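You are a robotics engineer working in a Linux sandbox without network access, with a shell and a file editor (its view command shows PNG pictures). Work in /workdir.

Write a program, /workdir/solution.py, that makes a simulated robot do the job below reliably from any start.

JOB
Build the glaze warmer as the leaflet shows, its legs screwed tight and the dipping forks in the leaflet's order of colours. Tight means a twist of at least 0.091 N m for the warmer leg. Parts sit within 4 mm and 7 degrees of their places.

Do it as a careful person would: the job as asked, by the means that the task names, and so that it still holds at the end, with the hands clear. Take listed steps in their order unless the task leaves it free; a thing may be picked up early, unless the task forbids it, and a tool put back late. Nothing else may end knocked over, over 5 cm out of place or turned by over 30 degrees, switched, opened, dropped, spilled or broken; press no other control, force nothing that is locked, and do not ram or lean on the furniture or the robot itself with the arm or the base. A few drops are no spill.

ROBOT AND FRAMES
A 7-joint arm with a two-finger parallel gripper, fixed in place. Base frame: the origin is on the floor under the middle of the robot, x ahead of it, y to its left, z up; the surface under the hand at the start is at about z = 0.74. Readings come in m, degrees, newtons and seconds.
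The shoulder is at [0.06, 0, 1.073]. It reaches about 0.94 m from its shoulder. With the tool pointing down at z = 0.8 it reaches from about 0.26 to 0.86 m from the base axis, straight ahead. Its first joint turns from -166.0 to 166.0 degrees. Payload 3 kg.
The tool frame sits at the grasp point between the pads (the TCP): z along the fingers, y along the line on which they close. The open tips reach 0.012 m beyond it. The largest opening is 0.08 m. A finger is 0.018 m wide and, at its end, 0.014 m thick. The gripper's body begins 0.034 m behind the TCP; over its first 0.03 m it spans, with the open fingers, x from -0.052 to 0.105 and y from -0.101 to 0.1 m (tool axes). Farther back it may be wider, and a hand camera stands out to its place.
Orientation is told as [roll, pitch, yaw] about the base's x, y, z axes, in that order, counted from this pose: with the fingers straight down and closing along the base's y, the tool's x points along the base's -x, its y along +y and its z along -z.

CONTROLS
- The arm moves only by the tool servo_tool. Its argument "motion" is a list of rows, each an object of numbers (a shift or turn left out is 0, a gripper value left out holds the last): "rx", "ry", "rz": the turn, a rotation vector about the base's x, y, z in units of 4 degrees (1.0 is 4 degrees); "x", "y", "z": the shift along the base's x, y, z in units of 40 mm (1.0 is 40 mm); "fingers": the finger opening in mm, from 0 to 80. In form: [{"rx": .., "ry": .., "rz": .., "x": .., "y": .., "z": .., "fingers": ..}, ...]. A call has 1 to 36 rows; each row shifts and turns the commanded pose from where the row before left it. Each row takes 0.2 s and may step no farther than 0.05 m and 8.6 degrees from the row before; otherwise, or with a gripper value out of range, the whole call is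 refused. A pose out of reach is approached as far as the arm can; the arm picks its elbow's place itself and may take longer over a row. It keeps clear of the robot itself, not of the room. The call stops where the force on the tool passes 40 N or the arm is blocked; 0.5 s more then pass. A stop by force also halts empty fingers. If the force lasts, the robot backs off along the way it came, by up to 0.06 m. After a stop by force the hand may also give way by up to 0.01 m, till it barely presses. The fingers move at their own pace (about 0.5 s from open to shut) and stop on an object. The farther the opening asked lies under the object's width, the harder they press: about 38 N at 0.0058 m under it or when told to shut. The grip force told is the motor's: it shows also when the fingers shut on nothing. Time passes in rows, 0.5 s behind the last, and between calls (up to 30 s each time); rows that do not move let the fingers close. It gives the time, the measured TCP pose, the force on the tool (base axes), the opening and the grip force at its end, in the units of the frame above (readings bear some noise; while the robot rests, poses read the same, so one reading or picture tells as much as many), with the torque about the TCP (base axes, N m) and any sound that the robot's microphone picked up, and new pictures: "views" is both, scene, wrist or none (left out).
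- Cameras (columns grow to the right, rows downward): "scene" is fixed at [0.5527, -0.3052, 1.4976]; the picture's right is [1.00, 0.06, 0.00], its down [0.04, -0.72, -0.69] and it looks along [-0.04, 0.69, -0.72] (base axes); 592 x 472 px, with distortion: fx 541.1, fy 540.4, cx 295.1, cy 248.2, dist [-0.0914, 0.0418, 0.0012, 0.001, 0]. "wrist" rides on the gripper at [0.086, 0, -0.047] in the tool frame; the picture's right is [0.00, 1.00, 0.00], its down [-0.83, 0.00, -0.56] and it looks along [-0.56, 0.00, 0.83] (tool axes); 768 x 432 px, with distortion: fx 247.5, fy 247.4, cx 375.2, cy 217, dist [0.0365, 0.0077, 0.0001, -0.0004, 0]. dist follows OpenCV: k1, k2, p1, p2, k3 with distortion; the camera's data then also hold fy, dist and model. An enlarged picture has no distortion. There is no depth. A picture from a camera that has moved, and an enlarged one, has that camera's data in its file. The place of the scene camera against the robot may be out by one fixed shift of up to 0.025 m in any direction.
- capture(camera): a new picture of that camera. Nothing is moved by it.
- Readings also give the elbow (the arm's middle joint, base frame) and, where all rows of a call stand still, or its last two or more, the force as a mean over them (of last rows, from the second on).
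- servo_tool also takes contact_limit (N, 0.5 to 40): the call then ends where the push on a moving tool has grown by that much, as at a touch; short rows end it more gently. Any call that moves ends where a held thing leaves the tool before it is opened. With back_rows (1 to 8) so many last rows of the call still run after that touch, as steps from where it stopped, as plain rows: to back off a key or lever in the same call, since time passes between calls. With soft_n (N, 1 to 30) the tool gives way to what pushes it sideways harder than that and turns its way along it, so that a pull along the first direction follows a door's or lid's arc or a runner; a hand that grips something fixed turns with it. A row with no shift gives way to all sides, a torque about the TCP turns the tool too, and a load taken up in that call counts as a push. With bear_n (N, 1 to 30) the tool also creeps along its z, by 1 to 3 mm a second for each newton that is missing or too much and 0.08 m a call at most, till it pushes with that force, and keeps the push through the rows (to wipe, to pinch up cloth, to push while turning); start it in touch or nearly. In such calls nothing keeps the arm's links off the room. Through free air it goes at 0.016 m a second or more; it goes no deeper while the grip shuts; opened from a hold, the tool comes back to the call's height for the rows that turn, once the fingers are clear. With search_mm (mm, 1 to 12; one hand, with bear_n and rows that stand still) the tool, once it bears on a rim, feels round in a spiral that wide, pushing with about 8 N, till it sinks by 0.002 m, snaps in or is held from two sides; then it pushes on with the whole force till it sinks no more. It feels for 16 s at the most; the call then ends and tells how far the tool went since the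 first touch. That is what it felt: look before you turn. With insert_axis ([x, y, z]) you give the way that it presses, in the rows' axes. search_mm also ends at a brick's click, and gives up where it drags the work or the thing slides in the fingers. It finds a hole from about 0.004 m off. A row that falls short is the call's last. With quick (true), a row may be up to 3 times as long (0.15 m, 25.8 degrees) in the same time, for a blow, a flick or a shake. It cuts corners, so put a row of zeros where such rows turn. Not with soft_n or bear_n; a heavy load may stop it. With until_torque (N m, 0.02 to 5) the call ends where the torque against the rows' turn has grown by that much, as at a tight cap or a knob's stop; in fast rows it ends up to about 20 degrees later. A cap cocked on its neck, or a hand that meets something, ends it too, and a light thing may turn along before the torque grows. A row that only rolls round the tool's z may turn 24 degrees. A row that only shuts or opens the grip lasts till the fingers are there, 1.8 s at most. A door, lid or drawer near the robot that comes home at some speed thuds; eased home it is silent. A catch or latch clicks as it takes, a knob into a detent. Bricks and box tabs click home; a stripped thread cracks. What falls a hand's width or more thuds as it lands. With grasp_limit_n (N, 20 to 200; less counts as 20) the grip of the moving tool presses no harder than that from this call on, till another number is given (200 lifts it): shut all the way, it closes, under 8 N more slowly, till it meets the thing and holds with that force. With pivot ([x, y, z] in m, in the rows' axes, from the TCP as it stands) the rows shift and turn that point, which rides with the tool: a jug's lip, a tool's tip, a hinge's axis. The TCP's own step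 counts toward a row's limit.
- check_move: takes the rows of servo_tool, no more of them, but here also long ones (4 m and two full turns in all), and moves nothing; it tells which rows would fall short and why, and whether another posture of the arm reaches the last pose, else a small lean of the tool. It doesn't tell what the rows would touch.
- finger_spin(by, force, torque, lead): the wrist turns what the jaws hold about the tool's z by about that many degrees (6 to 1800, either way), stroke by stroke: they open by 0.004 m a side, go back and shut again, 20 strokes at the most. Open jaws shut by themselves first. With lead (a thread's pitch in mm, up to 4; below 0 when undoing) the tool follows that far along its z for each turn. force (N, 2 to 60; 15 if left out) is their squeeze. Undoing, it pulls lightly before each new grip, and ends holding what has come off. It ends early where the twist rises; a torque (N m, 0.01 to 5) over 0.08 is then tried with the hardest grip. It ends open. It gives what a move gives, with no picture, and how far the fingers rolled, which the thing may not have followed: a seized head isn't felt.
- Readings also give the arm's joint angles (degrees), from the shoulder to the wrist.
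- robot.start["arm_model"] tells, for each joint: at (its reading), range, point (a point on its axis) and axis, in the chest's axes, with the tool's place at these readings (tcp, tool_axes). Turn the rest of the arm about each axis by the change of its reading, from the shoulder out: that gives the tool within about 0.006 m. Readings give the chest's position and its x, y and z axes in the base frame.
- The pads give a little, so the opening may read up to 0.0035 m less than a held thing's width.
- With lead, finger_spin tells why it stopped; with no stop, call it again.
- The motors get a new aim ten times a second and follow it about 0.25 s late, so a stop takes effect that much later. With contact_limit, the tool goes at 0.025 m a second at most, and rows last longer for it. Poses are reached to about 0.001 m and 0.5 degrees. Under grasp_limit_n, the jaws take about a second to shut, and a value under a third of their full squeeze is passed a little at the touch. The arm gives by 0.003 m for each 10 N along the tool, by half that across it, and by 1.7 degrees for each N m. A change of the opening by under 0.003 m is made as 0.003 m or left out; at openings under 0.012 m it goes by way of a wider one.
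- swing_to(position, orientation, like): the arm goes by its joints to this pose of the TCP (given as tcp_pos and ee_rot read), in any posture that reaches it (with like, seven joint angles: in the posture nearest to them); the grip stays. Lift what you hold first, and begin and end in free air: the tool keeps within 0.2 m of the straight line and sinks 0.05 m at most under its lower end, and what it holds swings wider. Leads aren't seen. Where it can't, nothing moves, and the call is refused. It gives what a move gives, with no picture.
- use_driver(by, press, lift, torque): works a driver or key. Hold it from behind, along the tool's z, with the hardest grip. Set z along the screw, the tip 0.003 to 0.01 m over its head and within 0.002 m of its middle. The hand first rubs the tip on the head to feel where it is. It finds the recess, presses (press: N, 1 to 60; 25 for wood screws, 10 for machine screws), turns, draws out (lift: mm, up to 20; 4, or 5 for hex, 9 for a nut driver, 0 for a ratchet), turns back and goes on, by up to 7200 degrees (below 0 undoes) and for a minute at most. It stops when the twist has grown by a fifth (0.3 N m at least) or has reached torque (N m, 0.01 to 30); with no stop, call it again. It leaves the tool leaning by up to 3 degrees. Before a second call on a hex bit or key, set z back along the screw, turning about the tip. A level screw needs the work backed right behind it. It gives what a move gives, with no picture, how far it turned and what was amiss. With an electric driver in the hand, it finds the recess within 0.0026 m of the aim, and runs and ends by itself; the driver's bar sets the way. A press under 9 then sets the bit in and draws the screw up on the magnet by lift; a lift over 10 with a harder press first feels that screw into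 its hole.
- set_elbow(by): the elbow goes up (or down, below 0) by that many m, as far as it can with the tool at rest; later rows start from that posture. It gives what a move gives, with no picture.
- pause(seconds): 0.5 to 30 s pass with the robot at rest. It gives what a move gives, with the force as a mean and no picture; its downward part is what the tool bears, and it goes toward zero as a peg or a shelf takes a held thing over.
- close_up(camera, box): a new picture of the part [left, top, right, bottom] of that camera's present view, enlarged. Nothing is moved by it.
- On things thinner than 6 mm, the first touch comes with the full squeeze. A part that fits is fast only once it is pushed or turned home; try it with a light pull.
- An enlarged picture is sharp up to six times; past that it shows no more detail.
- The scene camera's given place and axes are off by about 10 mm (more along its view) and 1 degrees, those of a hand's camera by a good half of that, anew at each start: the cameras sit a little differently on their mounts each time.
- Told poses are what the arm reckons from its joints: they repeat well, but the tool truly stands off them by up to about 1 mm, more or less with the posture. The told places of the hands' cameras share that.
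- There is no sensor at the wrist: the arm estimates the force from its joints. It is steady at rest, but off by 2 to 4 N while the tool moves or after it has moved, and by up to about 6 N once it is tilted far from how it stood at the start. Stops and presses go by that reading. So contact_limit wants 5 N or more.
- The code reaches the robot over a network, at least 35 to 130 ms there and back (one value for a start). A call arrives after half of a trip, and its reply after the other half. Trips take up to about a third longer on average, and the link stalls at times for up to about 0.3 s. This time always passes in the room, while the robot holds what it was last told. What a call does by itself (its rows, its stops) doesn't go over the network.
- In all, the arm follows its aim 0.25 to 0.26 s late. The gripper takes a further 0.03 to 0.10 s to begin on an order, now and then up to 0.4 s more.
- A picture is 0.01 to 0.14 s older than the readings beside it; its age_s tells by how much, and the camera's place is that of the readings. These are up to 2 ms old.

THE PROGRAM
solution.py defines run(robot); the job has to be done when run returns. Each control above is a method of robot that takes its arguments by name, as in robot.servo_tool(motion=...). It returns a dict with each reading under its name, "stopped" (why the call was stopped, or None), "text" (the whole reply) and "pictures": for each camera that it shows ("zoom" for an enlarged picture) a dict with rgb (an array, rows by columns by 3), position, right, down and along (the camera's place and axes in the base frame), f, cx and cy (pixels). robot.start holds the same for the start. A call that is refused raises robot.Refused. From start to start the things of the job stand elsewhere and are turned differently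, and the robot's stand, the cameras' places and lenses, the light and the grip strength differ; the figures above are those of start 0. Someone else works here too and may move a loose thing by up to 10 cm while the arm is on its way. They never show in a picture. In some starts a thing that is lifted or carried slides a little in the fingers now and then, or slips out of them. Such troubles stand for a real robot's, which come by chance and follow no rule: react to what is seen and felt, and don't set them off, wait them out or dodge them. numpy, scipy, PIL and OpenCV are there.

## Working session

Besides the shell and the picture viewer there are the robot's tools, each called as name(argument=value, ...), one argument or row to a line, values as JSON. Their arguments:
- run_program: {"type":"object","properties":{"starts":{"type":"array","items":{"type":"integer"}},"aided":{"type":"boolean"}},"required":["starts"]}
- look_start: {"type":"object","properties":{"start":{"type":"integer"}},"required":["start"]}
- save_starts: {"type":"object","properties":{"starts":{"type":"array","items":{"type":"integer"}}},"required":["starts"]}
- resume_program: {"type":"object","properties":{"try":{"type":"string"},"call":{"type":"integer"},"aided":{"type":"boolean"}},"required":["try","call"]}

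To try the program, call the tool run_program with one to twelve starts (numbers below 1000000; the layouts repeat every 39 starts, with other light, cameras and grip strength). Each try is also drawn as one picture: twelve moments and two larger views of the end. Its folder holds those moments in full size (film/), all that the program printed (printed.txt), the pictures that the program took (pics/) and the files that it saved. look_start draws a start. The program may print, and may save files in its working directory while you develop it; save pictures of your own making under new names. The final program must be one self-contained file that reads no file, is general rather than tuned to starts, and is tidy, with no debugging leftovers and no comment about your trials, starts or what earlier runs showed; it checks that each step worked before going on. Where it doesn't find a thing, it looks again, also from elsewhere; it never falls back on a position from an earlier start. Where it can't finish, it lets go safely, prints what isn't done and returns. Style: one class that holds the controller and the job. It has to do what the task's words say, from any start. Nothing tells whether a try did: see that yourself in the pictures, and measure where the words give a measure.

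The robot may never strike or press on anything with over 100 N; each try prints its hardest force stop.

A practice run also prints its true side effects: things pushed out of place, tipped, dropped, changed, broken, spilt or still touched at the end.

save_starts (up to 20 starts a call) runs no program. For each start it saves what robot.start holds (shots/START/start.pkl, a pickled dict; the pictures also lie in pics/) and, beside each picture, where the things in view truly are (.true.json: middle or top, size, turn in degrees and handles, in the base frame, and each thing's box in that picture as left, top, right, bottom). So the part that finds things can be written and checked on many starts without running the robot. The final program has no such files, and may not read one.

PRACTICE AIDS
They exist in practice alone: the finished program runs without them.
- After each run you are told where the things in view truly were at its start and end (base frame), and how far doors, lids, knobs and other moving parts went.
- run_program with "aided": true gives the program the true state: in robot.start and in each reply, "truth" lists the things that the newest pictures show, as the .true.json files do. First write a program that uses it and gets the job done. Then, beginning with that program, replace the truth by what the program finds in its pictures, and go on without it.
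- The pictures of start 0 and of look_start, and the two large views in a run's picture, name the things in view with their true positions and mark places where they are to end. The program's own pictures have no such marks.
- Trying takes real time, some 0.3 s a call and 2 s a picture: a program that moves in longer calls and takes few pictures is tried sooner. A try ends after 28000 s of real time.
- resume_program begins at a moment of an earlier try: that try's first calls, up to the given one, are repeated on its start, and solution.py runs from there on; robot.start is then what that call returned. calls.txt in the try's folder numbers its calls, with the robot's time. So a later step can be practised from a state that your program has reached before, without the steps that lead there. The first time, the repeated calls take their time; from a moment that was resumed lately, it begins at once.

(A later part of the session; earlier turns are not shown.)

```bash
cd /workdir; cat dev/p1_head.py
```

```text
"""Builds the glaze warmer as its leaflet shows, guided by the hand camera."""
from itertools import combinations, cycle, product
from types import SimpleNamespace

import cv2
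import numpy as np
from scipy.optimize import least_squares
from scipy.spatial.transform import Rotation

MM = 0.001
UP = np.array([0.0, 0.0, 1.0])
FINGERS_DOWN = np.diag([-1.0, 1.0, -1.0])
SHOULDER = np.array([0.06, 0.0, 1.073])
UPPER_ARM, FOREARM, FOREARM_KINK, ARM_LENGTH = 0.3266, 0.3928, 12.1, 0.714
WRIST_BACK, WRIST_ASIDE = 0.207, 0.088
WRIST_MIDDLE, WRIST_SPAN = 45, 142
CAMERA_PLACE = np.array([0.086, 0.0, -0.047])
CAMERA_VIEW = np.array([-0.56, 0.0, 0.8285])
PAD_MIDDLE, PAD_HALF = 0.003, 0.009
WORKTOP = 0.74
BOARD, SLAB = 0.010, 0.016

# The hand without its fingers, as boxes in the tool frame (x0, x1, y0, y1, z0, z1 in mm).
HAND = MM * np.array([(-25, 25, -103, 103, -52, -34), (-31, 31, -103, 103, -110, -52),
                      (-54, -28, -25, 25, -90, -44), (66, 108, -17, 17, -88, -46),
                      (28, 80, -8, 8, -106, -72), (-55, 55, -55, 55, -300, -110)])
WRIST = MM * np.array([(-50, 50, -125, 125, -55, 55)])

# Colours as ranges of log(red / green) and log(blue / green), the base's slate being neutral.
COLOURS = {"grey": (-0.08, 0.16, -0.22, 0.06), "brass": (0.03, 0.80, -4.0, -0.70),
           "copper": (0.46, 1.6, -2.0, -0.42), "red": (0.50, 3.0, -0.45, 0.06),
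           "pink": (0.25, 0.95, 0.08, 0.45), "blue": (-3.0, -0.22, 0.25, 3.0),
           "green": (-3.0, -0.30, -2.0, -0.10), "yellow": (0.0, 0.34, -4.0, -0.85)}
FORK_COLOURS = ("blue", "green", "yellow", "pink")
PARTS = {**{colour + " fork": 1 for colour in FORK_COLOURS},
         "leg": 4, "pot": 1, "cup": 2, "screen": 1, "lid": 1, "holder": 1, "tealight": 1, "plate": 1}

LEG_HOLES = [(x, y) for x in (-43, 43) for y in (-43, 43)]
CUP_HOLES = [(145, -34), (145, 34)]
FORK_HOLES = [(78, y) for y in (-42, -14, 14, 42)]
RECESS, HOLDER_FLOOR, PLATE_TOP = 7, 10, 65
THREAD_PITCH, THREAD_TURNS = 1.0, 3
TIGHT = 0.091
ALL_ROUND = range(0, 360, 10)

# The leaflet's sheet, and where the pot stands in its plan (mm from the foot edge's middle).
SHEET_WIDTH, SHEET_HEIGHT, SHEET_LEAN = 430, 315, np.radians(32)
PLAN_POT = (80, 44)


def shape(tubes=(), boxes=(), bores=(), rings=(), lines=(), rods=(), **traits):
    """A kind of thing, from measures in mm.

    Its body is tubes (r0, r1, z0, z1) and boxes less bores (x, y, r). Its visible edges are
    rings (x, y, z, r), lines (start, end) and the flanks of rods (start, end, r, core), whose
    section is a core box of those half sizes, rounded by r.
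    """
    traits = {"holds": [(0, yaw) for yaw in ALL_ROUND], "walls": (), "handles": (), "drop": 0, "spare": 3,
              "round": True, "slim": False, "tail": None, **traits}
    kind = SimpleNamespace(tubes=MM * np.reshape(tubes, (-1, 4)), boxes=MM * np.reshape(boxes, (-1, 6)),
                           bores=MM * np.reshape(bores, (-1, 3)), **traits)
    points, tangents, radii, cores, cloud = ([np.zeros((0, 3))] for _ in range(5))
    for x, y, z, r in rings:
        spokes = circle(int(np.clip(2.5 * r, 16, 64)))
        points.append([x, y, z] + r * spokes)
        tangents.append(np.cross(UP, spokes))
        radii.append(0 * spokes)
        cores.append(0 * spokes)
    flanks = [(a, b, side * r, core) for a, b, r, core in rods for side in (-1, 1)]
    for a, b, r, core in [(a, b, 0, 0) for a, b in lines] + flanks:
        along = np.subtract(b, a, dtype=float)
        count = int(np.clip(np.linalg.norm(along) / 3, 4, 30))
        points.append(a + np.outer((np.arange(count) + 0.5) / count, along))
        tangents.append(np.tile(unit(along), (count, 1)))
        radii.append(np.full((count, 3), r))
        cores.append(np.full((count, 3), core))
    for r0, r1, z0, z1 in tubes:
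        for r, z in [(r1, z) for z in steps(z0, z1, 8)] + [(r, z1) for r in steps(r0, r1, 8)]:
            cloud.append(r * circle(max(6, int(1.3 * r))) + z * UP)
    for x0, x1, y0, y1, _, z1 in boxes:
        cloud.append(np.array(list(product(steps(x0, x1, 7), steps(y0, y1, 7), [z1]))))
    kind.points, kind.radii, kind.cores, kind.cloud = (MM * np.vstack(a) for a in (points, radii, cores, cloud))
    kind.tangents = np.vstack(tangents)
    for x, y, r in kind.bores:
        kind.cloud = kind.cloud[np.hypot(*(kind.cloud[:, :2] - [x, y]).T) > r]
    kind.bounds = np.vstack([kind.boxes] + [(-r, r, -r, r, z0, z1) for _, r, z0, z1 in kind.tubes])
    kind.top = kind.bounds[:, 5].max()
    return kind


def unit(v):
    return v / (np.linalg.norm(v, axis=-1, keepdims=True) + 1e-12)


def steps(a, b, most):
    return np.linspace(a, b, int(np.ceil(abs(b - a) / most)) + 1)


def circle(count):
    angle = np.arange(count) * 2 * np.pi / count
    return np.column_stack([np.cos(angle), np.sin(angle), 0 * angle])


def border(x0, x1, y0, y1):
    corners = [(x0, y0, 0), (x1, y0, 0), (x1, y1, 0), (x0, y1, 0)]
    return [(corners[i - 1], corners[i]) for i in range(4)]


def upright(z0, z1, r):
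    return (0, 0, z0), (0, 0, z1), r, 0


def fork(colour):
    return shape(tubes=[(0, 6.9, 54, 107.4), (0, 4.5, 44, 54), (0, 2, 0, 44)],
                 rings=[(0, 0, 107.3, 5.05), (0, 0, 54, 6.87)], rods=[upright(56, 101, 6.83), upright(22, 42, 1.5)],
                 patches=[(colour, z, 0, 4) for z in (68, 86, 104)], rims=[(105, 7)], stands=7, body=(55, 107), shaft=(64, 96),
                 width=13.8, tips=80, slack=17, entry=55, slim=True)


# For the parts: patches (colour, z, r0, r1) and rims (z, r) show them from afar, a tail (colour,
# points) shows which way they face, and they stand that high over the board. width lies between
# the pads, whose tips reach down to tips; a part may slide by slack and still be held well; slim
# ones lie in the pads' grooves. A part first meets what takes it entry over its seat, and is let
# go drop over it.
KINDS = {
    "base": shape(boxes=[(-75, 185, -70, 70, -16, 0)], lines=border(-75, 185, -70, 70),
                  rings=[(0, 0, 0, 22.9)] + [(x, y, 0, 3.3) for x, y in LEG_HOLES]
                  + [(x, y, 0, 24.2) for x, y in CUP_HOLES], round=False),
    "leg": shape(tubes=[(0, 8, 6, 66), (0, 3, 0, 77)], rings=[(0, 0, 66, 8), (0, 0, 6, 8), (0, 0, 0, 2.4)],
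                 rods=[upright(1, 5.5, 3), upright(8, 27, 8), upright(46, 65, 8), upright(68, 74, 3)],
                 patches=[("brass", z, 0, 6) for z in (22, 44, 66)], rims=[(66, 8)], stands=10, body=(1, 76), shaft=(14, 54),
                 width=16, tips=40, slack=17, entry=3, drop=THREAD_TURNS * THREAD_PITCH, slim=True),
    "holder": shape(tubes=[(19.7, 22.5, 0, 18), (0, 22.5, 0, HOLDER_FLOOR)],
                    rings=[(0, 0, 18, 22.5), (0, 0, 18, 19.7), (0, 0, 1, 22.5)], rods=[upright(2, 17, 22.5)],
                    patches=[("brass", 18, 0, 21)], rims=[(18, 22.5)], stands=0,
                    width=45, tips=RECESS + 1.5, slack=6, entry=RECESS),
    "tealight": shape(tubes=[(0, 18.9, 0, 16)], rings=[(0, 0, 16, 18.9), (0, 0, 0.5, 18.9)],
                      rods=[upright(1, 15, 18.9)], patches=[("white", 16, 0, 16)], rims=[(16, 18.9)],
                      stands=0, width=38, tips=7.5, slack=6, entry=16 - HOLDER_FLOOR, drop=2, spare=8),
    "screen": shape(tubes=[(24.1, 27, 0, 32)], rings=[(0, 0, 32, 27), (0, 0, 32, 24.1), (0, 0, 0, 27)],
                    rods=[upright(1, 31, 27)], patches=[("copper", 32, 24.3, 26.7)],
                    rims=[(32, 27), (32, 24.1)], stands=0, width=54, tips=15, slack=11,
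                    entry=16 + HOLDER_FLOOR - RECESS, walls=ALL_ROUND),
    "plate": shape(boxes=[(-56, 94, -56, 56, -5, 0)], bores=[(0, 0, 30.9)], lines=border(-56, 94, -56, 56),
                   rings=[(0, 0, 0, 30.9)] + [(x, y, 0, 3.85) for x, y in LEG_HOLES]
                   + [(x, y, 0, 5.2) for x, y in FORK_HOLES],
                   patches=[("grey", 0, 34, 50), ("warm", 0, 0, 24)], rims=[(0, 30.9)], stands=19,
                   tail=("grey", [(x, y, 0) for x in (58, 66, 89) for y in (-50, -28, 0, 28, 50)]),
                   width=26, tips=-11.5, slack=7, entry=11, round=False,
                   holds=[(y, yaw) for y in (-42.8, 42.8) for yaw in (0, 180)]),
    "cup": shape(tubes=[(24, 27, 10, 34), (0, 23.5, 0, 10)], rings=[(0, 0, 34, 27), (0, 0, 34, 24)],
                 rods=[upright(16, 33, 27)], patches=[("white", 34, 24.3, 26.7), ("grey", 34, 0, 21)],
                 rims=[(34, 27), (34, 24)], stands=0, width=54, tips=21, slack=8, entry=RECESS,
                 walls=ALL_ROUND),
    "pot": shape(tubes=[(34, 36.9, 14, 50), (0, 36.9, 14, 17), (0, 30, 0, 14)], boxes=[(-88, -38, -5, 5, 33, 43)],
                 rings=[(0, 0, 49.7, 36.9), (0, 0, 50, 34), (0, 0, 14, 36.9)],
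                 rods=[upright(16, 48, 36.9), ((-83, 0, 38), (-43, 0, 38), 2.5, (0, 3.9, 3.4))],
                 patches=[("red", 50, 34.3, 36.7), ("grey", 50, 0, 31)], rims=[(50, 36.9), (50, 34)],
                 tail=("red", [(-x, 0, 41) for x in range(46, 85, 3)]), stands=0,
                 width=75, tips=28, slack=14, entry=14, round=False, walls=range(-135, 136, 15),
                 handles=[((-x, 0, 39), 12.8) for x in (58, 74)],
                 holds=[(0, side + yaw) for side in (0, 180) for yaw in range(-56, 57, 8)]),
    "lid": shape(tubes=[(0, 37, 6, 9), (0, 20, 9, 12), (0, 7.5, 9, 31), (0, 33, 0, 6)],
                 rings=[(0, 0, 8.7, 37.1), (0, 0, 31, 6)], rods=[upright(15, 29, 7.5)],
                 patches=[("red", 9, 0, 34)], rims=[(9, 37)], stands=0,
                 width=15, tips=15, slack=10, entry=6),
    **{colour + " fork": fork(colour) for colour in FORK_COLOURS},
    "board": shape(boxes=[(0, 0, 0, 0, 0, 0)]),
    "leg rack": shape(boxes=[(-92, 92, -20, 20, 0, 16)]),
    "fork rack": shape(boxes=[(-92, 92, -21, 21, 0, 61)]),
    "plate rest": shape(boxes=[(-45, 80, -5, 5, 0, 14), (-45, -33, -45, 45, 0, 14), (58, 80, -45, 45, 0, 14)]),
    "leaflet": shape(boxes=[(-SHEET_WIDTH / 2, SHEET_WIDTH / 2, 0, SHEET_HEIGHT, -3, 0)]),
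}


def wrap(degrees):
    return (degrees + 180) % 360 - 180


def frame(position, axes=np.eye(3)):
    pose = np.eye(4)
    pose[:3, :3], pose[:3, 3] = axes, position
    return pose


def turn(yaw, pitch=0.0, roll=0.0):
    (cy, cp, cr), (sy, sp, sr) = (wave(np.radians([yaw, pitch, roll])) for wave in (np.cos, np.sin))
    return np.array([[cy * cp, cy * sp * sr - sy * cr, cy * sp * cr + sy * sr],
                     [sy * cp, sy * sp * sr + cy * cr, sy * sp * cr - cy * sr], [-sp, cp * sr, cp * cr]])


def tool_axes(yaw, pitch=0.0, roll=0.0):
    return turn(yaw, pitch, roll) @ FINGERS_DOWN


def twist(values):
    return frame(values[:3], Rotation.from_rotvec(values[3:]).as_matrix())


def carry(pose, points):
    return points @ pose[:3, :3].T + pose[:3, 3]


def local(pose, points):
    return (points - pose[:3, 3]) @ pose[:3, :3]


def shifted(pose, offset):
    return frame(pose[:3, 3] + offset, pose[:3, :3])


def yaw_of(pose):
    return np.degrees(np.arctan2(pose[1, 0], pose[0, 0]))


def lean_of(pose):
    return np.degrees(np.arccos(np.clip(pose[2, 2], -1, 1)))


def heading(degrees):
    return turn(degrees)[:, 0]


def bearing(position):
    return np.degrees(np.arctan2(position[1] - SHOULDER[1], position[0] - SHOULDER[0]))


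def apart(a, b):
    return np.linalg.norm((a - b)[..., :2], axis=-1)


def levelled(pose, level):
    return at_level(frame(pose[:3, 3], turn(yaw_of(pose))), level)


def laid(place, axis):
    """The pose of a rod with this axis, its y level and its x upward."""
    return frame(place, turn(np.degrees(np.arctan2(-axis[1], -axis[0])), -np.degrees(np.arccos(axis[2]))))


def fallen(kind, pose):
    """Whether this is a rod that lies or leans."""
    return kind.slim and lean_of(pose) > 5


def misfit(kind, a, b):
    """How far the thing's edges lie apart at most in the two poses."""
    return np.linalg.norm(carry(a, kind.points) - carry(b, kind.points), axis=1).max()


def at_level(pose, level):
    return shifted(pose, (level - pose[2, 3]) * UP)


def angles_of(tool):
    """The tool's yaw, pitch and roll, the yaw counted the way that the wrist can turn."""
    axes, middle = tool[:3, :3] @ FINGERS_DOWN, bearing(tool[:3, 3]) + WRIST_MIDDLE
    pitch, roll = np.degrees([-np.arcsin(axes[2, 0]), np.arctan2(axes[2, 1], axes[2, 2])])
    return np.array([middle + wrap(yaw_of(axes) - middle), pitch, roll])


def wrist_of(tool):
    """Where the forearm ends for this pose."""
    back = tool[:3, 3] - WRIST_BACK * tool[:3, 2]
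    return back - WRIST_ASIDE * unit(tool[:3, :2] @ ((back - SHOULDER) @ tool[:3, :2]))


def stretch(tool):
    return np.linalg.norm(wrist_of(tool) - SHOULDER)


def slant_of(tool):
    return 180 - lean_of(tool)


def strain(tool):
    """How much the tool's slant speaks against this pose."""
    slant = slant_of(tool)
    return slant * (0.3 + slant / 200) if slant < 57 else np.inf


def wrist_joints(tool):
    """The wrist's three angles for this pose, with the elbow up: the forearm's roll, the bend, the hand's roll."""
    wrist, fingers = wrist_of(tool), tool[:3, 2]
    for _ in range(2):
        span = np.linalg.norm(wrist - SHOULDER)
        inner = np.arccos(np.clip((span ** 2 + FOREARM ** 2 - UPPER_ARM ** 2) / (2 * span * FOREARM), -1, 1))
        forearm = turn(bearing(wrist), np.degrees(inner - np.arcsin((wrist - SHOULDER)[2] / span)) + FOREARM_KINK)
        hinge = unit(np.cross(forearm[:, 0], fingers))
        wrist = tool[:3, 3] - WRIST_BACK * fingers + WRIST_ASIDE * np.cross(hinge, fingers)
    (along, side, up), (x, y, _) = fingers @ forearm, hinge @ tool[:3, :3]
    return np.degrees([np.arctan2(side, -up), np.arccos(along), np.arctan2(x, y)])


def reachable(tool):
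    aside = angles_of(tool)[0] - bearing(tool[:3, 3]) - WRIST_MIDDLE
    return stretch(tool) < ARM_LENGTH and abs(aside) < WRIST_SPAN and strain(tool) < np.inf


def supple(tool):
    """Whether the wrist is far enough from its ends and from being straight to move truly at this pose."""
    if slant_of(tool) < 20:
        return True
    roll, bend, spin = wrist_joints(tool)
    aside = angles_of(tool)[0] - bearing(tool[:3, 3])
    return abs(roll) < 105 and bend > 22 and abs(wrap(spin + aside) - aside + WRIST_MIDDLE) < WRIST_SPAN


def at_ease(tool):
    """The pose, brought so near and so upright that the tool can turn there at will."""
    place = tool[:3, 3] - max(0.0, apart(tool[:3, 3], SHOULDER) - 0.68) * heading(bearing(tool[:3, 3]))
    return frame(place, tool_axes(angles_of(tool)[0]) if slant_of(tool) > 20 else tool[:3, :3])


def path(start, end, stride=0.03, eased=True):
    """The poses after start on the straight way to end."""
    a, b, way = angles_of(start), angles_of(end), end[:3, 3] - start[:3, 3]
    count = int(np.ceil(max(1.0, np.linalg.norm(way) / stride, np.linalg.norm(b - a) / 5)))
    shares = np.arange(1, count + 1) / count
    return [frame(start[:3, 3] + share * way, tool_axes(*(a + share * (b - a))))
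            for share in (shares ** 2 * (3 - 2 * shares) if eased else shares)]


def row_between(a, b):
    spin = Rotation.from_matrix(b[:3, :3] @ a[:3, :3].T).as_rotvec(degrees=True)
    return dict(zip(("x", "y", "z", "rx", "ry", "rz"), np.r_[(b[:3, 3] - a[:3, 3]) / 0.04, spin / 4].tolist()))


def hold(reach, width, odd, shut=None, raised=0.0):
    """A way to hold a thing: the tool's pose in its frame before and after the fingers shut.

    odd tells how much speaks against it. The fingers go down by raised more, as far as there is room.
    """
    return SimpleNamespace(reach=reach, shut=reach if shut is None else shut, width=width, odd=odd, raised=raised)


def pads_at(point, axes):
    return frame(point, axes) @ frame(-PAD_MIDDLE * UP)


def grasps(kind, pitch=0, shallow=False):
    """The holds across the thing with this lean of the tool."""
    lean, odd = np.radians(abs(pitch)), 12 * (abs(pitch) > 15) + 18 * shallow
    height = (kind.tips + 0.7 * kind.slack * shallow) * MM + PAD_HALF * (np.cos(lean) + np.sin(lean))
    return [hold(pads_at([0, y * MM, height], tool_axes(yaw, pitch)), kind.width * MM, odd) for y, yaw in kind.holds]


def pinches(kind, roll):
    """The holds on a vessel's handle or wall with this lean of the tool; a wall tips to meet the pads."""
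    found = []
    for angle, side in product(kind.walls, (-1, 1)):
        inner, outer, _, top = kind.tubes[0]
        point, yaw = (inner + outer) / 2 * heading(angle) + (top - PAD_HALF) * UP, angle + 90 * side
        reach, shut = pads_at(point, tool_axes(yaw, 0, side * roll)), pads_at(point, tool_axes(yaw))
        found.append(hold(reach, outer - inner, 15, shut))
    for (point, width), yaw, side in product(kind.handles, (0, 180), (-1, 1)):
        found.append(hold(pads_at(MM * np.array(point), tool_axes(yaw, side * roll)), width * MM, 25))
    return found


def slants(kind, pitch, skew=0):
    """The holds across a fallen rod with this angle between it and the tool; shutting swings it by skew."""
    angle, axes = np.radians(abs(pitch)), tool_axes(0 if pitch > 0 else 180, pitch)
    raised = (PAD_HALF + MM) * (abs(np.cos(angle)) + np.sin(angle)) + (2.5 - kind.width / 2) * MM
    points = [[raised, 0, z * MM] for z in steps(*kind.shaft, 13)]
    return [hold(pads_at(point, turn(0, 0, skew) @ axes), kind.width * MM, abs(skew) / 2, pads_at(point, axes), raised)
            for point in points]


def seating_holds(kind, lying):
    """The holds in which a part can be seated, in families of equal lean."""
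    if lying:
        return [slants(kind, side * pitch) for pitch in (45, 40, 50, 35, 55, 25, 15) for side in (-1, 1)]
    if kind.slim:
        return [grasps(kind)]
    return [grasps(kind, pitch, shallow) for shallow in (False, True) for pitch in sorted(range(-30, 31, 5), key=abs)]


def moving_holds(kind, lying):
    """The holds in which a part can be taken to another place on the board."""
    if lying:
        families = [slants(kind, side * pitch, skew) for pitch in range(45, 136, 15) for side in (-1, 1)
                    for skew in range(-45, 46, 15)]
    else:
        families = seating_holds(kind, lying) + [pinches(kind, roll) for roll in range(0, 31, 5)]
    return sum(families, [])


def resting(kind, place, yaw):
    """The pose of a part at rest with its middle over that place of the board; rods lie."""
    if kind.slim:
        return laid(place, heading(yaw)) @ frame(MM * np.array([kind.width / 2, 0, -np.mean(kind.body)]))
    return frame(place, turn(yaw))


def all_turns(pose):
    return [pose @ frame([0, 0, 0], turn(yaw)) for yaw in ALL_ROUND]


def top_of(thing):
    return carry(thing.pose, thing.kind.cloud)[:, 2].max()


def jaws(held, spare):
    """The opening that leaves spare (mm) on each side of the hold."""
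    skew = np.arccos(min(1.0, held.reach[:3, 1] @ held.shut[:3, 1]))
    return np.clip((held.width + 2 * spare * MM + 2 * PAD_HALF * np.sin(skew)) / np.cos(skew), 0.014, 0.08)


def box_distance(boxes, points):
    """Each point's distance from the nearest of the boxes; below 0 inside."""
    gap = np.maximum(boxes[:, 0::2] - points[..., None, :], points[..., None, :] - boxes[:, 1::2])
    return (np.linalg.norm(np.maximum(gap, 0), axis=-1) + np.minimum(gap.max(-1), 0)).min(-1)


def corners(boxes):
    return boxes[:, list(product((0, 1), (2, 3), (4, 5)))].reshape(-1, 3)


def gap_to(boxes, points):
    """The least distance between the boxes and the points, 0.03 m at most."""
    near = np.all((points > boxes[:, 0::2].min(0) - 0.03) & (points < boxes[:, 1::2].max(0) + 0.03), axis=1)
    return box_distance(boxes, points[near]).min(initial=0.03)


def finger_boxes(opening):
    gap = opening / 2 / MM
    one = [(-10, 10, gap, gap + 14.5, -6, 12), (-11, 11, gap + 9, gap + 21, -16, -6),
           (-12, 12, gap + 14, gap + 27, -34, -16)]
    return MM * np.array(one + [(x0, x1, -y1, -y0, z0, z1) for x0, x1, y0, y1, z0, z1 in one])


def inside(kind, points, skin):
    """Which points, in the thing's frame, lie deeper in its body than skin."""
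    radius, height = np.hypot(points[..., 0], points[..., 1]), points[..., 2]
    hit = np.zeros(height.shape, bool)
    for r0, r1, z0, z1 in kind.tubes:
        hit |= (radius > r0 + skin * (r0 > 0)) & (radius < r1 - skin) & (height > z0 + skin) & (height < z1 - skin)
    for box in kind.boxes:
        hit |= np.all((points > box[0::2] + skin) & (points < box[1::2] - skin), axis=-1)
    for x, y, r in kind.bores:
        hit &= np.hypot(points[..., 0] - x, points[..., 1] - y) > r + skin
    return hit


def outline(kind, pose, eye):
    """Points and tangents of the thing's edges as seen from eye, in the base frame."""
    sight = local(pose, eye) - kind.points
    sight -= kind.tangents * np.sum(sight * kind.tangents, axis=1, keepdims=True)
    sine = np.minimum(np.abs(kind.radii) / (np.linalg.norm(sight, axis=1, keepdims=True) + 1e-9), 1)
    flank = kind.radii * np.sqrt(1 - sine ** 2) * np.cross(kind.tangents, unit(sight))
    points = kind.points + flank + np.abs(kind.radii) * sine * unit(sight) + kind.cores * np.sign(flank)
    return carry(pose, points), kind.tangents @ pose[:3, :3].T


def project(view, points):
    q = local(view.pose, points)
    depth = np.maximum(q[..., 2], 1e-3)
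    x, y = np.clip(q[..., 0] / depth, -3, 3), np.clip(q[..., 1] / depth, -3, 3)
    k1, k2, p1, p2, _ = view.dist
    r = x * x + y * y
    gain = 1 + k1 * r + k2 * r * r
    bent = [x * gain + 2 * p1 * x * y + p2 * (r + 2 * x * x), y * gain + p1 * (r + 2 * y * y) + 2 * p2 * x * y]
    return np.stack(bent, -1) * view.focal + view.centre


def on_level(view, pixels, level):
    """Where the sight lines through these pixels meet the height level."""
    lens = np.array([[view.focal[0], 0, view.centre[0]], [0, view.focal[1], view.centre[1]], [0, 0, 1]])
    flat = cv2.undistortPoints(np.array(pixels, float).reshape(-1, 1, 2), lens, view.dist).reshape(-1, 2)
    rays = np.column_stack([flat, np.ones(len(flat))]) @ view.pose[:3, :3].T
    return view.pose[:3, 3] + rays * ((level - view.pose[2, 3]) / np.minimum(rays[:, 2], -1e-3))[:, None]


def in_picture(view, pixels, margin=2):
    return np.all((pixels > margin) & (pixels < np.array(view.rgb.shape[1::-1]) - 1 - margin), axis=-1)


def sample(image, pixels, method=cv2.INTER_LINEAR):
    pixels = np.clip(pixels, -9, 9999).astype(np.float32)
    return cv2.remap(image, pixels[..., 0], pixels[..., 1], method, borderMode=cv2.BORDER_REPLICATE)


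def edge_field(image, floor):
    """Each pixel's edge direction as a doubled angle, of length 1 for an edge well over floor."""
    gx, gy = (cv2.Sobel(image, cv2.CV_32F, *order, scale=1 / 8) for order in ((1, 0), (0, 1)))
    xx, yy, xy = (gx * gx).sum(-1), (gy * gy).sum(-1), (gx * gy).sum(-1)
    return np.dstack([xx - yy, 2 * xy]) / (xx + yy + floor ** 2)[..., None]


def normals(view, points, tangents):
    pixels = project(view, points)
    along = unit(project(view, points + 1e-4 * tangents) - pixels)
    return pixels, np.stack([along[..., 1], -along[..., 0]], -1)


def nearest_edges(view, points, tangents, window):
    """For each model point: the edge pixel within window (m) across it, its normal, and if there is one."""
    pixels, across = normals(view, points, tangents)
    span = max(2.0, window * view.focal[0] / np.median(local(view.pose, points)[:, 2]))
    offsets = np.arange(-np.ceil(span) - 1.5, np.ceil(span) + 1.6, 0.5)
    profile = sample(view.tone, pixels[:, None] + across[:, None] * offsets[:, None], cv2.INTER_CUBIC)
    slope = np.linalg.norm(profile[:, 2:] - profile[:, :-2], axis=2)
    before, at, after, offsets = slope[:, :-2], slope[:, 1:-1], slope[:, 2:], offsets[2:-2]
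    merit = np.where((at >= before) & (at >= after), at * np.exp(-(offsets / span) ** 2), 0)
    best = np.arange(len(points)), merit.argmax(1)
    bend = np.minimum(before[best] - 2 * at[best] + after[best], -1e-6)
    offset = offsets[best[1]] + 0.25 * np.clip((before[best] - after[best]) / bend, -1, 1)
    found = (merit[best] > 0) & (at[best] > view.faint) & in_picture(view, pixels, span)
    return pixels + across * offset[:, None], across, found


def disc_kernel(r0, r1, cell):
    size = int(r1 / cell) + 2
    radius = cell * np.hypot(*np.mgrid[-size:size + 1, -size:size + 1])
    kernel = np.clip((r1 - radius) / cell + 0.5, 0, 1) * np.clip((radius - r0) / cell + 0.5 + (r0 == 0), 0, 1)
    return (kernel / kernel.sum()).astype(np.float32)


def peaks(score, count, spacing):
    """The (row, column) of the highest separate peaks."""
    score, found = score.copy(), []
    for _ in range(count):
        row, column = np.unravel_index(score.argmax(), score.shape)
        found.append((row, column))
        cv2.circle(score, (int(column), int(row)), int(spacing), -1e3, -1)
    return found


def floor_grid(low, high, cell):
    x, y = np.meshgrid(np.arange(low[0], high[0], cell), np.arange(low[1], high[1], cell))
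    return np.dstack([x, y, 0 * x])


def blobs(mask, least):
    """Centre and area of each patch of the mask, the largest first."""
    _, _, stats, centres = cv2.connectedComponentsWithStats(mask.astype(np.uint8))
    found = [(centre, area) for centre, area in zip(centres[1:], stats[1:, cv2.CC_STAT_AREA]) if area >= least]
    return sorted(found, key=lambda blob: -blob[1])


def spindles(mask):
    """The two end pixels of the mask's largest patches, each both ways round."""
    _, labels, stats, _ = cv2.connectedComponentsWithStats(mask.astype(np.uint8))
    found = []
    for label in 1 + np.argsort(-stats[1:, cv2.CC_STAT_AREA])[:3]:
        pixels = np.argwhere(labels == label)[:, ::-1]
        if len(pixels) > 80:
            middle, axis = pixels.mean(0), np.linalg.eigh(np.cov(pixels.T))[1][:, 1]
            ends = middle + np.outer(np.percentile((pixels - middle) @ axis, [0, 100]), axis)
            found += [ends, ends[::-1]]
    return found


def triangulate(views, spindles, length, level):
    """The ends of a rod of this length that the views show at these pixels, and the misfit (m)."""
    def misses(values):
        ends = values.reshape(2, 3)
        found = [[np.linalg.norm(ends[1] - ends[0]) - length]]
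        for view, pixels in zip(views, spindles):
            x, y = unit(pixels[1] - pixels[0])
            miss = (project(view, ends) - pixels) * local(view.pose, ends)[:, 2:] / view.focal
            found += [miss @ [-y, x], miss @ [x, y] / 4]
        return np.concatenate(found)

    fit = least_squares(misses, on_level(views[0], spindles[0], level).ravel(), max_nfev=15)
    return fit.x.reshape(2, 3), np.linalg.norm(fit.fun)
```

```bash
cd /workdir; cat dev/p2_see.py
```

```text
class GlazeWarmer:
    """The robot's controller and the job."""

    def __init__(self, robot):
        self.robot = robot
        self.mount = np.eye(4)
        self.slate = np.full(3, 110.0)
        self.things = []
        self.held, self.hold, self.grip = None, None, None
        self.base = self.thing("base", frame([0, 0, WORKTOP + BOARD + SLAB]))
        self.ground = self.thing("board", np.eye(4))
        self.fork_order, self.floor, self.lost_at = None, None, None
        self.note(robot.start)
        self.wide = self.view(robot.start["pictures"]["wrist"])

    @staticmethod
    def thing(name, pose):
        return SimpleNamespace(name=name, kind=KINDS[name], pose=pose, home=pose, seat=None, tight=False)

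    @property
    def board(self):
        return self.base.pose[2, 3] - SLAB

    def named(self, name):
        return [thing for thing in self.things if thing.name == name]

    # ---- Pictures ----

    def view(self, picture, on_hand=True):
        left, _, right = np.linalg.svd(np.column_stack([picture[axis] for axis in ("right", "down", "along")]))
        told = frame(picture["position"], left @ right)
        rough = 16 * np.sqrt(picture["rgb"].astype(np.float32))
        tone = cv2.GaussianBlur(rough, (0, 0), 1.0)
        grain = np.median(np.linalg.norm(tone[:, 1:] - tone[:, :-1], axis=2))
        return SimpleNamespace(rgb=picture["rgb"], tone=tone, faint=max(2.5, 3 * grain), told=told,
                               pose=told @ self.mount if on_hand else told, field=None,
                               focal=np.array([picture["f"], picture.get("fy", picture["f"])]),
                               centre=np.array([picture["cx"], picture["cy"]]),
                               dist=np.array(picture.get("dist", np.zeros(5)), float),
                               tool=self.tool, opening=self.opening)

    def capture(self):
        return self.view(self.robot.capture(camera="wrist")["pictures"]["wrist"])

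    def enlarge(self, low, high):
        """A close-up of the hand camera that holds the pixels from low to high."""
        size = np.array(self.wide.rgb.shape[1::-1], float)
        low, high = np.clip(low, 0, size), np.clip(high, 0, size)
        half = size / 2 * np.clip(np.max((high - low) / size), 1 / 5.5, 0.9)
        middle = np.clip((low + high) / 2, half, size - half)
        box = [int(round(v)) for v in (*(middle - half), *(middle + half))]
        return self.view(self.robot.close_up(camera="wrist", box=box)["pictures"]["zoom"])

    def close_up(self, points, margin=0.012):
        """A close-up of these points and of the margin round them."""
        self.wide.pose = self.tool @ np.linalg.inv(self.wide.tool) @ self.wide.told @ self.mount
        pixels = project(self.wide, points)
        pad = margin * self.wide.focal[0] / np.median(local(self.wide.pose, points)[:, 2])
        return self.enlarge(pixels.min(0) - pad, pixels.max(0) + pad)

    def coloured(self, rgb, colour):
        """Which pixels have this colour."""
        balanced = rgb * (self.slate[1] / self.slate) + 8
        red, blue = np.log(balanced[..., 0] / balanced[..., 1]), np.log(balanced[..., 2] / balanced[..., 1])
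        if colour == "warm":
            return red - blue > 0.25
        r0, r1, b0, b1 = COLOURS["grey" if colour == "white" else colour]
        lit = balanced.max(-1) > (1.35 if colour == "white" else 0.3) * self.slate[1]
        return lit & (red > r0) & (red < r1) & (blue > b0) & (blue < b1)

    # ---- Fitting a thing's edges to pictures ----

    def visible(self, view, thing, pose):
        """Which of the thing's edge points the view shows, the fingers and other things considered."""
        def in_the_way(other):
            ends = local(other.pose, corners(np.column_stack([rays.min((0, 1)), rays.max((0, 1))]).reshape(1, 6)))
            return np.any(np.all((other.kind.bounds[:, 0::2] < ends.max(0)) & (other.kind.bounds[:, 1::2] > ends.min(0)), 1))

        eye = view.pose[:3, 3]
        points, _ = outline(thing.kind, pose, eye)
        seen = in_picture(view, project(view, points), 4) & (local(view.pose, points)[:, 2] > 0.02)
        if not seen.any():
            return seen
        sight, length = unit(eye - points[seen])[:, None], np.linalg.norm(eye - points[seen], axis=1)[:, None]
        rays = points[seen, None] + sight * np.minimum(length, np.arange(MM, 0.22, 1.5 * MM))[..., None]
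        hidden = inside(thing.kind, local(pose, rays), 0.4 * MM).any(1)
        for other in self.things:
            if other is not thing and other.name != "plate rest" and in_the_way(other):
                own = local(other.pose, rays)
                hidden |= inside(other.kind, own, 1.5 * MM).any(1)
                hidden |= inside(other.kind, own if len(other.kind.tubes) else own[:, 6:], -MM).any(1)
        near_hand = points[seen, None] + sight * (length - np.arange(0.06, 0.125, 2 * MM)).clip(0)[..., None]
        hidden |= box_distance(finger_boxes(view.opening), local(view.tool, near_hand)).min(1) < 0.7 * MM
        seen[seen] = ~hidden
        return seen

    def best_of(self, views, thing, middle, poses, blur):
        """Of the poses round middle, the one whose outline lies best on the edges, blurred by blur (m)."""
        poses = np.array(poses)
        total = np.zeros(len(poses))
        for view in views:
            seen = self.visible(view, thing, middle) | (not thing.kind.round and thing is not self.held)
            if seen.sum() < 8:
                continue
            if view.field is None:
                view.field = edge_field(view.tone, 1.5 * view.faint)
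            field = cv2.GaussianBlur(view.field, (0, 0), max(
                0.5, blur * view.focal[0] / max(0.05, local(view.pose, middle[:3, 3])[2])))
            points, tangents = outline(thing.kind, middle, view.pose[:3, 3])
            points, tangents = local(middle, points[seen][::2]), tangents[seen][::2] @ middle[:3, :3]
            axes = poses[:, :3, :3].transpose(0, 2, 1)
            pixels, across = normals(view, points @ axes + poses[:, None, :3, 3], tangents @ axes)
            edge = sample(field, pixels) * in_picture(view, pixels)[..., None]
            x, y = across[..., 0], across[..., 1]
            total += np.sum(edge[..., 0] * (x * x - y * y) + edge[..., 1] * 2 * x * y, axis=1)
        return poses[total.argmax()]

    def refine(self, views, thing, pose, spread, pivot=None, windows=(1.5, 1.0, 0.7, 0.5)):
        """Draws the pose onto the views' edges, and tells which share of its outline lies on one.

        spread gives the likely shifts (mm) and turns (degrees) in the frame pivot.
        """
        pivot = frame(pose[:3, 3]) if pivot is None else pivot
        spread = np.r_[MM * np.array(spread[:3]), np.radians(spread[3:])]
        sights = [(view, self.visible(view, thing, pose)) for view in views]
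        sights = [(view, seen) for view, seen in sights if seen.sum() >= 8]
        if not sights:
            return pose, 0.0
        start, change = np.linalg.inv(pivot) @ pose, np.zeros(6)
        for window in (*windows, windows[-1]):
            pose = pivot @ twist(change) @ start
            slopes, misses, hits = [], [], []
            for view, seen in sights:
                points, tangents = (a[seen] for a in outline(thing.kind, pose, view.pose[:3, 3]))
                edges, across, found = nearest_edges(view, points, tangents, window * MM)
                pixels, arm = project(view, points), points - pivot[:3, 3]
                blur = np.maximum(0.6, 0.2 * MM * view.focal[0] / local(view.pose, points)[:, 2])
                motions = [*pivot[:3, :3].T, *(np.cross(axis, arm) for axis in pivot[:3, :3].T)]
                slope = np.column_stack([np.sum((project(view, points + 1e-5 * motion) - pixels) * across, 1)
                                         for motion in motions]) / 1e-5
                miss = np.sum((edges - pixels) * across, 1) / blur
                slopes.append((slope / blur[:, None] * spread)[found])
                misses.append(miss[found])
                hits.append(found & (np.abs(miss) < 2))
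            slope, miss, step = np.vstack(slopes), np.concatenate(misses), np.zeros(6)
            for _ in range(5):
                weight = min(1.0, 40 / max(len(miss), 1)) / (1 + ((miss - slope @ step) / (2 * window)) ** 2)
                step = np.linalg.solve(slope.T @ (weight[:, None] * slope) + np.eye(6),
                                       slope.T @ (weight * miss) - change / np.maximum(spread, 1e-12))
            change = change + step * spread
        return pivot @ twist(change) @ start, np.concatenate(hits).mean()

    def facing(self, views, thing, pose):
        """Turns the pose about its upright till the thing's tail lies where the views show it."""
        colour, marks = thing.kind.tail
        poses = np.array([pose @ frame([0, 0, 0], turn(angle)) for angle in range(0, 360, 2)])
        points, votes = np.array([carry(pose, MM * np.array(marks)) for pose in poses]), 0
        for view in views:
            pixels = project(view, points)
            votes = votes + (self.coloured(sample(view.rgb, pixels), colour) & in_picture(view, pixels)).sum(1)
        return self.best_of(views, thing, pose, poses[votes >= 0.7 * votes.max()], MM)

    def settle(self, views, thing, pose, within, depths=(0,)):
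        """Fits a standing thing within that distance (m) of the pose, nearer or farther by depths (mm)."""
        sight = pose[:3, 3] - views[0].pose[:3, 3]
        cell = max(within / 7, 0.6 * MM)
        span = steps(-within, within, cell)
        pose = self.best_of(views, thing, pose, [shifted(pose, [x, y, 0] + sight / sight[2] * z * MM)
                                                 for z in depths for x in span for y in span], 0.6 * cell)
        if thing.kind.tail:
            pose = self.facing(views, thing, pose)
        if not thing.kind.round:
            pose = self.best_of(views, thing, pose, [pose @ frame([0, 0, 0], turn(a)) for a in steps(-6, 6, 0.5)], cell)
        return self.refine(views, thing, pose, (3, 3, 0.5 if thing.kind.slim else 1.5, 0, 0, 0 if thing.kind.round else 3))

    # ---- Finding things ----

    def spot_base(self, view, low, high, cell):
        """The base's pose from the pattern of its three dark recesses, or None."""
        grid = floor_grid(low, high, cell) + self.base.pose[2, 3] * UP
        pixels = project(view, grid)
        flat = np.log(sample(view.rgb, pixels).astype(np.float32) + 10)
        light, tint = flat.mean(-1), np.abs(flat[..., 0] - flat[..., 2])
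        pit, rim = disc_kernel(0, 0.019, cell), disc_kernel(0.027, 0.034, cell)
        around = cv2.filter2D(light, -1, rim)
        uneven = np.sqrt(np.maximum(cv2.filter2D(light ** 2, -1, rim) - around ** 2, 0))
        dark = around - cv2.filter2D(light, -1, pit) - uneven - cv2.filter2D(tint, -1, rim)
        dark *= in_picture(view, pixels)
        spots = [(grid[at], dark[at]) for at in peaks(dark, 12, 0.03 / cell) if dark[at] > 0.05]
        best, most = None, 0.0
        for (a, dark_a), (b, dark_b), (c, dark_c) in product(spots, repeat=3):
            towards = (b + c) / 2 - a
            pose = frame(a, turn(np.degrees(np.arctan2(towards[1], towards[0]))))
            miss = np.abs(local(pose, np.array([b, c]))[:, :2] - MM * np.array(CUP_HOLES)).max()
            if miss < 0.014 and min(dark_a, dark_b, dark_c) > most:
                best, most = shifted(pose, (towards - 0.145 * unit(towards)) * 2 / 3), min(dark_a, dark_b, dark_c)
        return best

    def calibrate(self, views):
        """Fits the camera's true place on its mount and the base's pose to views from several sides."""
        def arrange(values):
            self.mount = twist(values[:6])
            self.base.pose = shifted(start, values[6:9]) @ frame([0, 0, 0], turn(np.degrees(values[9])))
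            for view in views:
                view.pose = view.told @ self.mount

        def misses(values):
            arrange(values)
            points = carry(self.base.pose, self.base.kind.points)
            return np.concatenate([np.sum((project(view, points[index]) - edges) * across, 1)
                                   for view, index, edges, across in marks] + [30 * values[:6]])

        start, values = self.base.pose, np.zeros(10)
        fitted = [self.settle([view], self.base, self.settle([view], self.base, start, 0.025)[0], 0.004,
                              steps(-18, 18, 3))[0] for view in views]
        marks = []
        for view, pose in zip(views, fitted):
            pose, share = self.refine([view], self.base, pose, (5, 5, 8, 1.5, 1.5, 2), windows=(3, 2, 1.2, 0.7))
            if share > 0.6:
                index = np.flatnonzero(self.visible(view, self.base, pose))
                points, tangents = (a[index] for a in outline(self.base.kind, pose, view.pose[:3, 3]))
                edges, across, found = nearest_edges(view, points, tangents, 0.7 * MM)
                marks.append((view, index[found], edges[found], across[found]))
        if len(marks) < max(4, len(views) - 1):
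            return False
        for scale in (10.0, 0.7):
            fit = least_squares(misses, values, loss="soft_l1", f_scale=scale, x_scale=MM)
            values = fit.x
        arrange(values)
        slate = carry(self.base.pose, MM * ([80, 0, 0] + 22 * circle(40)))
        self.slate = np.mean([np.median(sample(view.rgb, project(view, slate)[None])[0], 0)
                              for view, *_ in marks], axis=0)
        return np.median(np.abs(fit.fun)) < 1.0

    def unclaimed(self, view, height):
        """The pixels that no known thing of at least this height covers."""
        free = np.ones(view.rgb.shape[:2], np.float32)
        for thing in self.things:
            if len(thing.kind.tubes) and thing.kind.top >= height:
                pixels = project(view, carry(thing.pose, thing.kind.cloud))
                if in_picture(view, pixels).any():
                    cv2.fillConvexPoly(free, cv2.convexHull(pixels.astype(np.int32)), 0)
        return free

    def likelihood(self, views, kind, grid, cell):
        """For each place on the grid, how well the views show this kind standing there."""
        total, weights = np.zeros(grid.shape[:2], np.float32), 1e-3
        for view in views:
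            ground, colour, edge = grid + (self.board + kind.stands * MM) * UP, 1.0, 0.0
            for name, z, r0, r1 in kind.patches:
                mask = self.coloured(view.rgb, name) * self.unclaimed(view, kind.top)
                flat = sample(mask, project(view, ground + z * MM * UP))
                colour = colour * cv2.filter2D(flat, -1, disc_kernel(r0 * MM, r1 * MM, cell)).clip(0)
            for z, r in kind.rims:
                pixels = project(view, ground + z * MM * UP)
                field = edge_field(sample(view.tone, pixels), 3 * view.faint)
                ring = disc_kernel(r * MM - cell / 2, r * MM + cell / 2, cell)
                y, x = np.mgrid[:len(ring), :len(ring)] - len(ring) // 2
                for channel, wave in enumerate((np.cos, np.sin)):
                    kernel = (ring * wave(2 * np.arctan2(y, x))).astype(np.float32)
                    edge = edge + cv2.filter2D(field[..., channel], -1, kernel) / len(kind.rims)
            whole = cv2.filter2D(in_picture(view, pixels).astype(np.float32), -1, ring) > 0.9
            weight = whole * (0.3 / np.linalg.norm(ground - view.pose[:3, 3], axis=-1)) ** 4
            total += weight * colour ** (1 / len(kind.patches)) * edge.clip(0)
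            weights = weights + weight
        return (total / weights).astype(np.float32)

    def detect(self, views, name, count):
        """Up to count poses at which the views show such a thing standing, known things apart."""
        probe, cell = self.thing(name, np.eye(4)), 1.5 * MM
        others = [thing.pose[:3, 3] for thing in self.things if len(thing.kind.tubes)]
        eyes = np.array([view.pose[:3, 3] for view in views])
        middles = np.vstack([on_level(view, [np.array(view.rgb.shape[1::-1]) / 2], self.board) for view in views])
        area = np.vstack([eyes, middles])
        grid = floor_grid(area.min(0) - 0.27, area.max(0) + 0.27, cell)
        score, found = self.likelihood(views, probe.kind, grid, cell), []
        for leaflet in self.named("leaflet"):
            along, _, before = np.moveaxis(local(leaflet.pose, grid + self.board * UP), -1, 0)
            score[(before < 0) & (np.abs(along) < SHEET_WIDTH * MM / 2)] = 0
        for at in peaks(score, count + 4, 0.02 / cell):
            if score[at] < max(0.12, 0.3 * score.max()) or any(apart(grid[at], o) < 0.015 for o in others):
                continue
            pose = frame(grid[at] + (self.board + probe.kind.stands * MM) * UP)
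            near = sorted((view for view in views if in_picture(view, project(view, pose[:3, 3]), 15)),
                          key=lambda view: apart(view.pose[:3, 3], pose[:3, 3]))[:2]
            if not near:
                continue
            if probe.kind.tail:
                pose = self.facing(near, probe, pose)
            fits = [self.settle([view], probe, pose, 0.003) for view in near]
            share = np.mean([share for _, share in fits])
            if share > 0.4:
                found.append((score[at] * share, fits[0][0]))
        return [pose for _, pose in sorted(found, key=lambda entry: -entry[0])[:count]]

    def settle_rod(self, views, thing, pose, within):
        """Fits a rod that lies or leans within that distance (m) of the pose; one view leaves its height as it is."""
        middle = frame(np.mean(thing.kind.body) * MM * UP, turn(0, 0 if len(views) > 1 else lean_of(pose) - 90))
        shifts, turns, none = steps(-within, within, MM), steps(-9, 9, 1.5), [0]
        sideways, upward, lengthwise = ((none, shifts, none, turns, none), (shifts, none, none, none, turns),
                                        (none, none, 2 * shifts, none, none))
        for ranges in [sideways, lengthwise] + [upward, sideways, lengthwise] * (len(views) > 1):
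            pose = self.best_of(views, thing, pose, [
                pose @ middle @ frame([x, y, z], turn(0, pitch, roll)) @ np.linalg.inv(middle)
                for x, y, z, roll, pitch in product(*ranges)], 0.8 * MM)
        doubt = 3 if len(views) > 1 else 0.7
        pose, share = self.refine(views, thing, pose, (doubt, 3, 3, 3, doubt, doubt), pose @ middle)
        sunk = max(0.0, self.board - carry(pose, thing.kind.cloud)[:, 2].min())
        return laid(pose[:3, 3] + sunk * UP, pose[:3, 2]), share

    def detect_rod(self, views, name):
        """The pose, if any, in which the views show a leg or fork that may have fallen, as a list."""
        probe, found = self.thing(name, np.eye(4)), []
        foot, head = MM * np.array(probe.kind.body)
        masks = [cv2.medianBlur(self.coloured(view.rgb, probe.kind.patches[0][0]).astype(np.uint8), 5) for view in views]
        sights = [(view, spindles(mask * self.unclaimed(view, 0))) for view, mask in zip(views, masks)]
        guesses = [triangulate((a, b), pair, head - foot, self.board + 0.02)
                   for (a, in_a), (b, in_b) in combinations(sights, 2) for pair in product(in_a, in_b)]
        guesses = [guess for guess in guesses if guess[1] < 0.005 and guess[0][:, 2].min() > self.board - 0.02]
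        marks = np.outer([foot + MM, foot + 3 * MM, head - MM, head - 3 * MM, foot - 4 * MM, head + 4 * MM], UP)
        for ends, _ in sorted(guesses, key=lambda guess: guess[1])[:8]:
            axis = unit(ends[1] - ends[0])
            pose, share = self.settle_rod(views, probe, laid(ends[0] - foot * axis, axis), 0.004)
            filled = np.mean([sample(mask, project(view, carry(pose, marks))[None])[0] @ [1, 1, 1, 1, -2, -2]
                              for view, mask in zip(views, masks)]) / 4
            if share > 0.65 and pose[2, 2] > -0.7:
                found.append((share + filled / 2, pose if fallen(probe.kind, pose) else frame(pose[:3, 3])))
        return [pose for _, pose in sorted(found, key=lambda entry: -entry[0])[:1]]

    def read_plan(self, view):
        """Reads the forks' order and the leaflet's pose from a close-up of the plan from above."""
        red = cv2.morphologyEx(self.coloured(view.rgb, "red").astype(np.uint8), cv2.MORPH_CLOSE, np.ones((7, 7)))
        depth = cv2.distanceTransform(red, cv2.DIST_L2, 5)
        depth[~in_picture(view, np.dstack(np.indices(depth.shape)[::-1]), min(depth.shape) / 4)] = 0
        radius = depth.max()
        if radius < 10:
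            return None
        core = cv2.morphologyEx(red, cv2.MORPH_OPEN, (disc_kernel(0, 0.5 * radius, 1) > 0).astype(np.uint8))
        deepest = np.array(np.unravel_index(depth.argmax(), depth.shape)[::-1])
        pot = min(blobs(core, 1), key=lambda blob: np.linalg.norm(blob[0] - deepest))[0]
        dots = [[centre for centre, area in blobs(self.coloured(view.rgb, colour), 0.02 * radius ** 2)
                 if area < 0.4 * radius ** 2 and 1.5 < np.linalg.norm(centre - pot) / radius < 4][:6]
                for colour in FORK_COLOURS]
        plan = np.array([(0, 0, 1)] + [(x, y, 1) for x, y in FORK_HOLES], float)
        for chosen in product(*dots):
            middle = np.mean(chosen, axis=0)
            leftward = np.array([middle[1] - pot[1], pot[0] - middle[0]])
            order = np.argsort(np.array(chosen) @ leftward)
            marks = np.vstack([pot, np.array(chosen)[order]])
            mapping = np.linalg.lstsq(plan, marks, rcond=None)[0]
            scales = np.linalg.svd(mapping[:2], compute_uv=False) * 37.5 / radius
            if np.abs(plan @ mapping - marks).max() < 0.08 * radius and 0.7 < scales[1] <= scales[0] < 1.8:
                level = self.board - BOARD + PLAN_POT[1] * MM * np.cos(SHEET_LEAN)
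                a, b = on_level(view, [pot, middle], level)
                axes = turn(np.degrees(np.arctan2(b[1] - a[1], b[0] - a[0])), 0, 90 - np.degrees(SHEET_LEAN))
                return [FORK_COLOURS[i] for i in order], frame(a - axes[:, :2] @ PLAN_POT * MM, axes)
        return None
```

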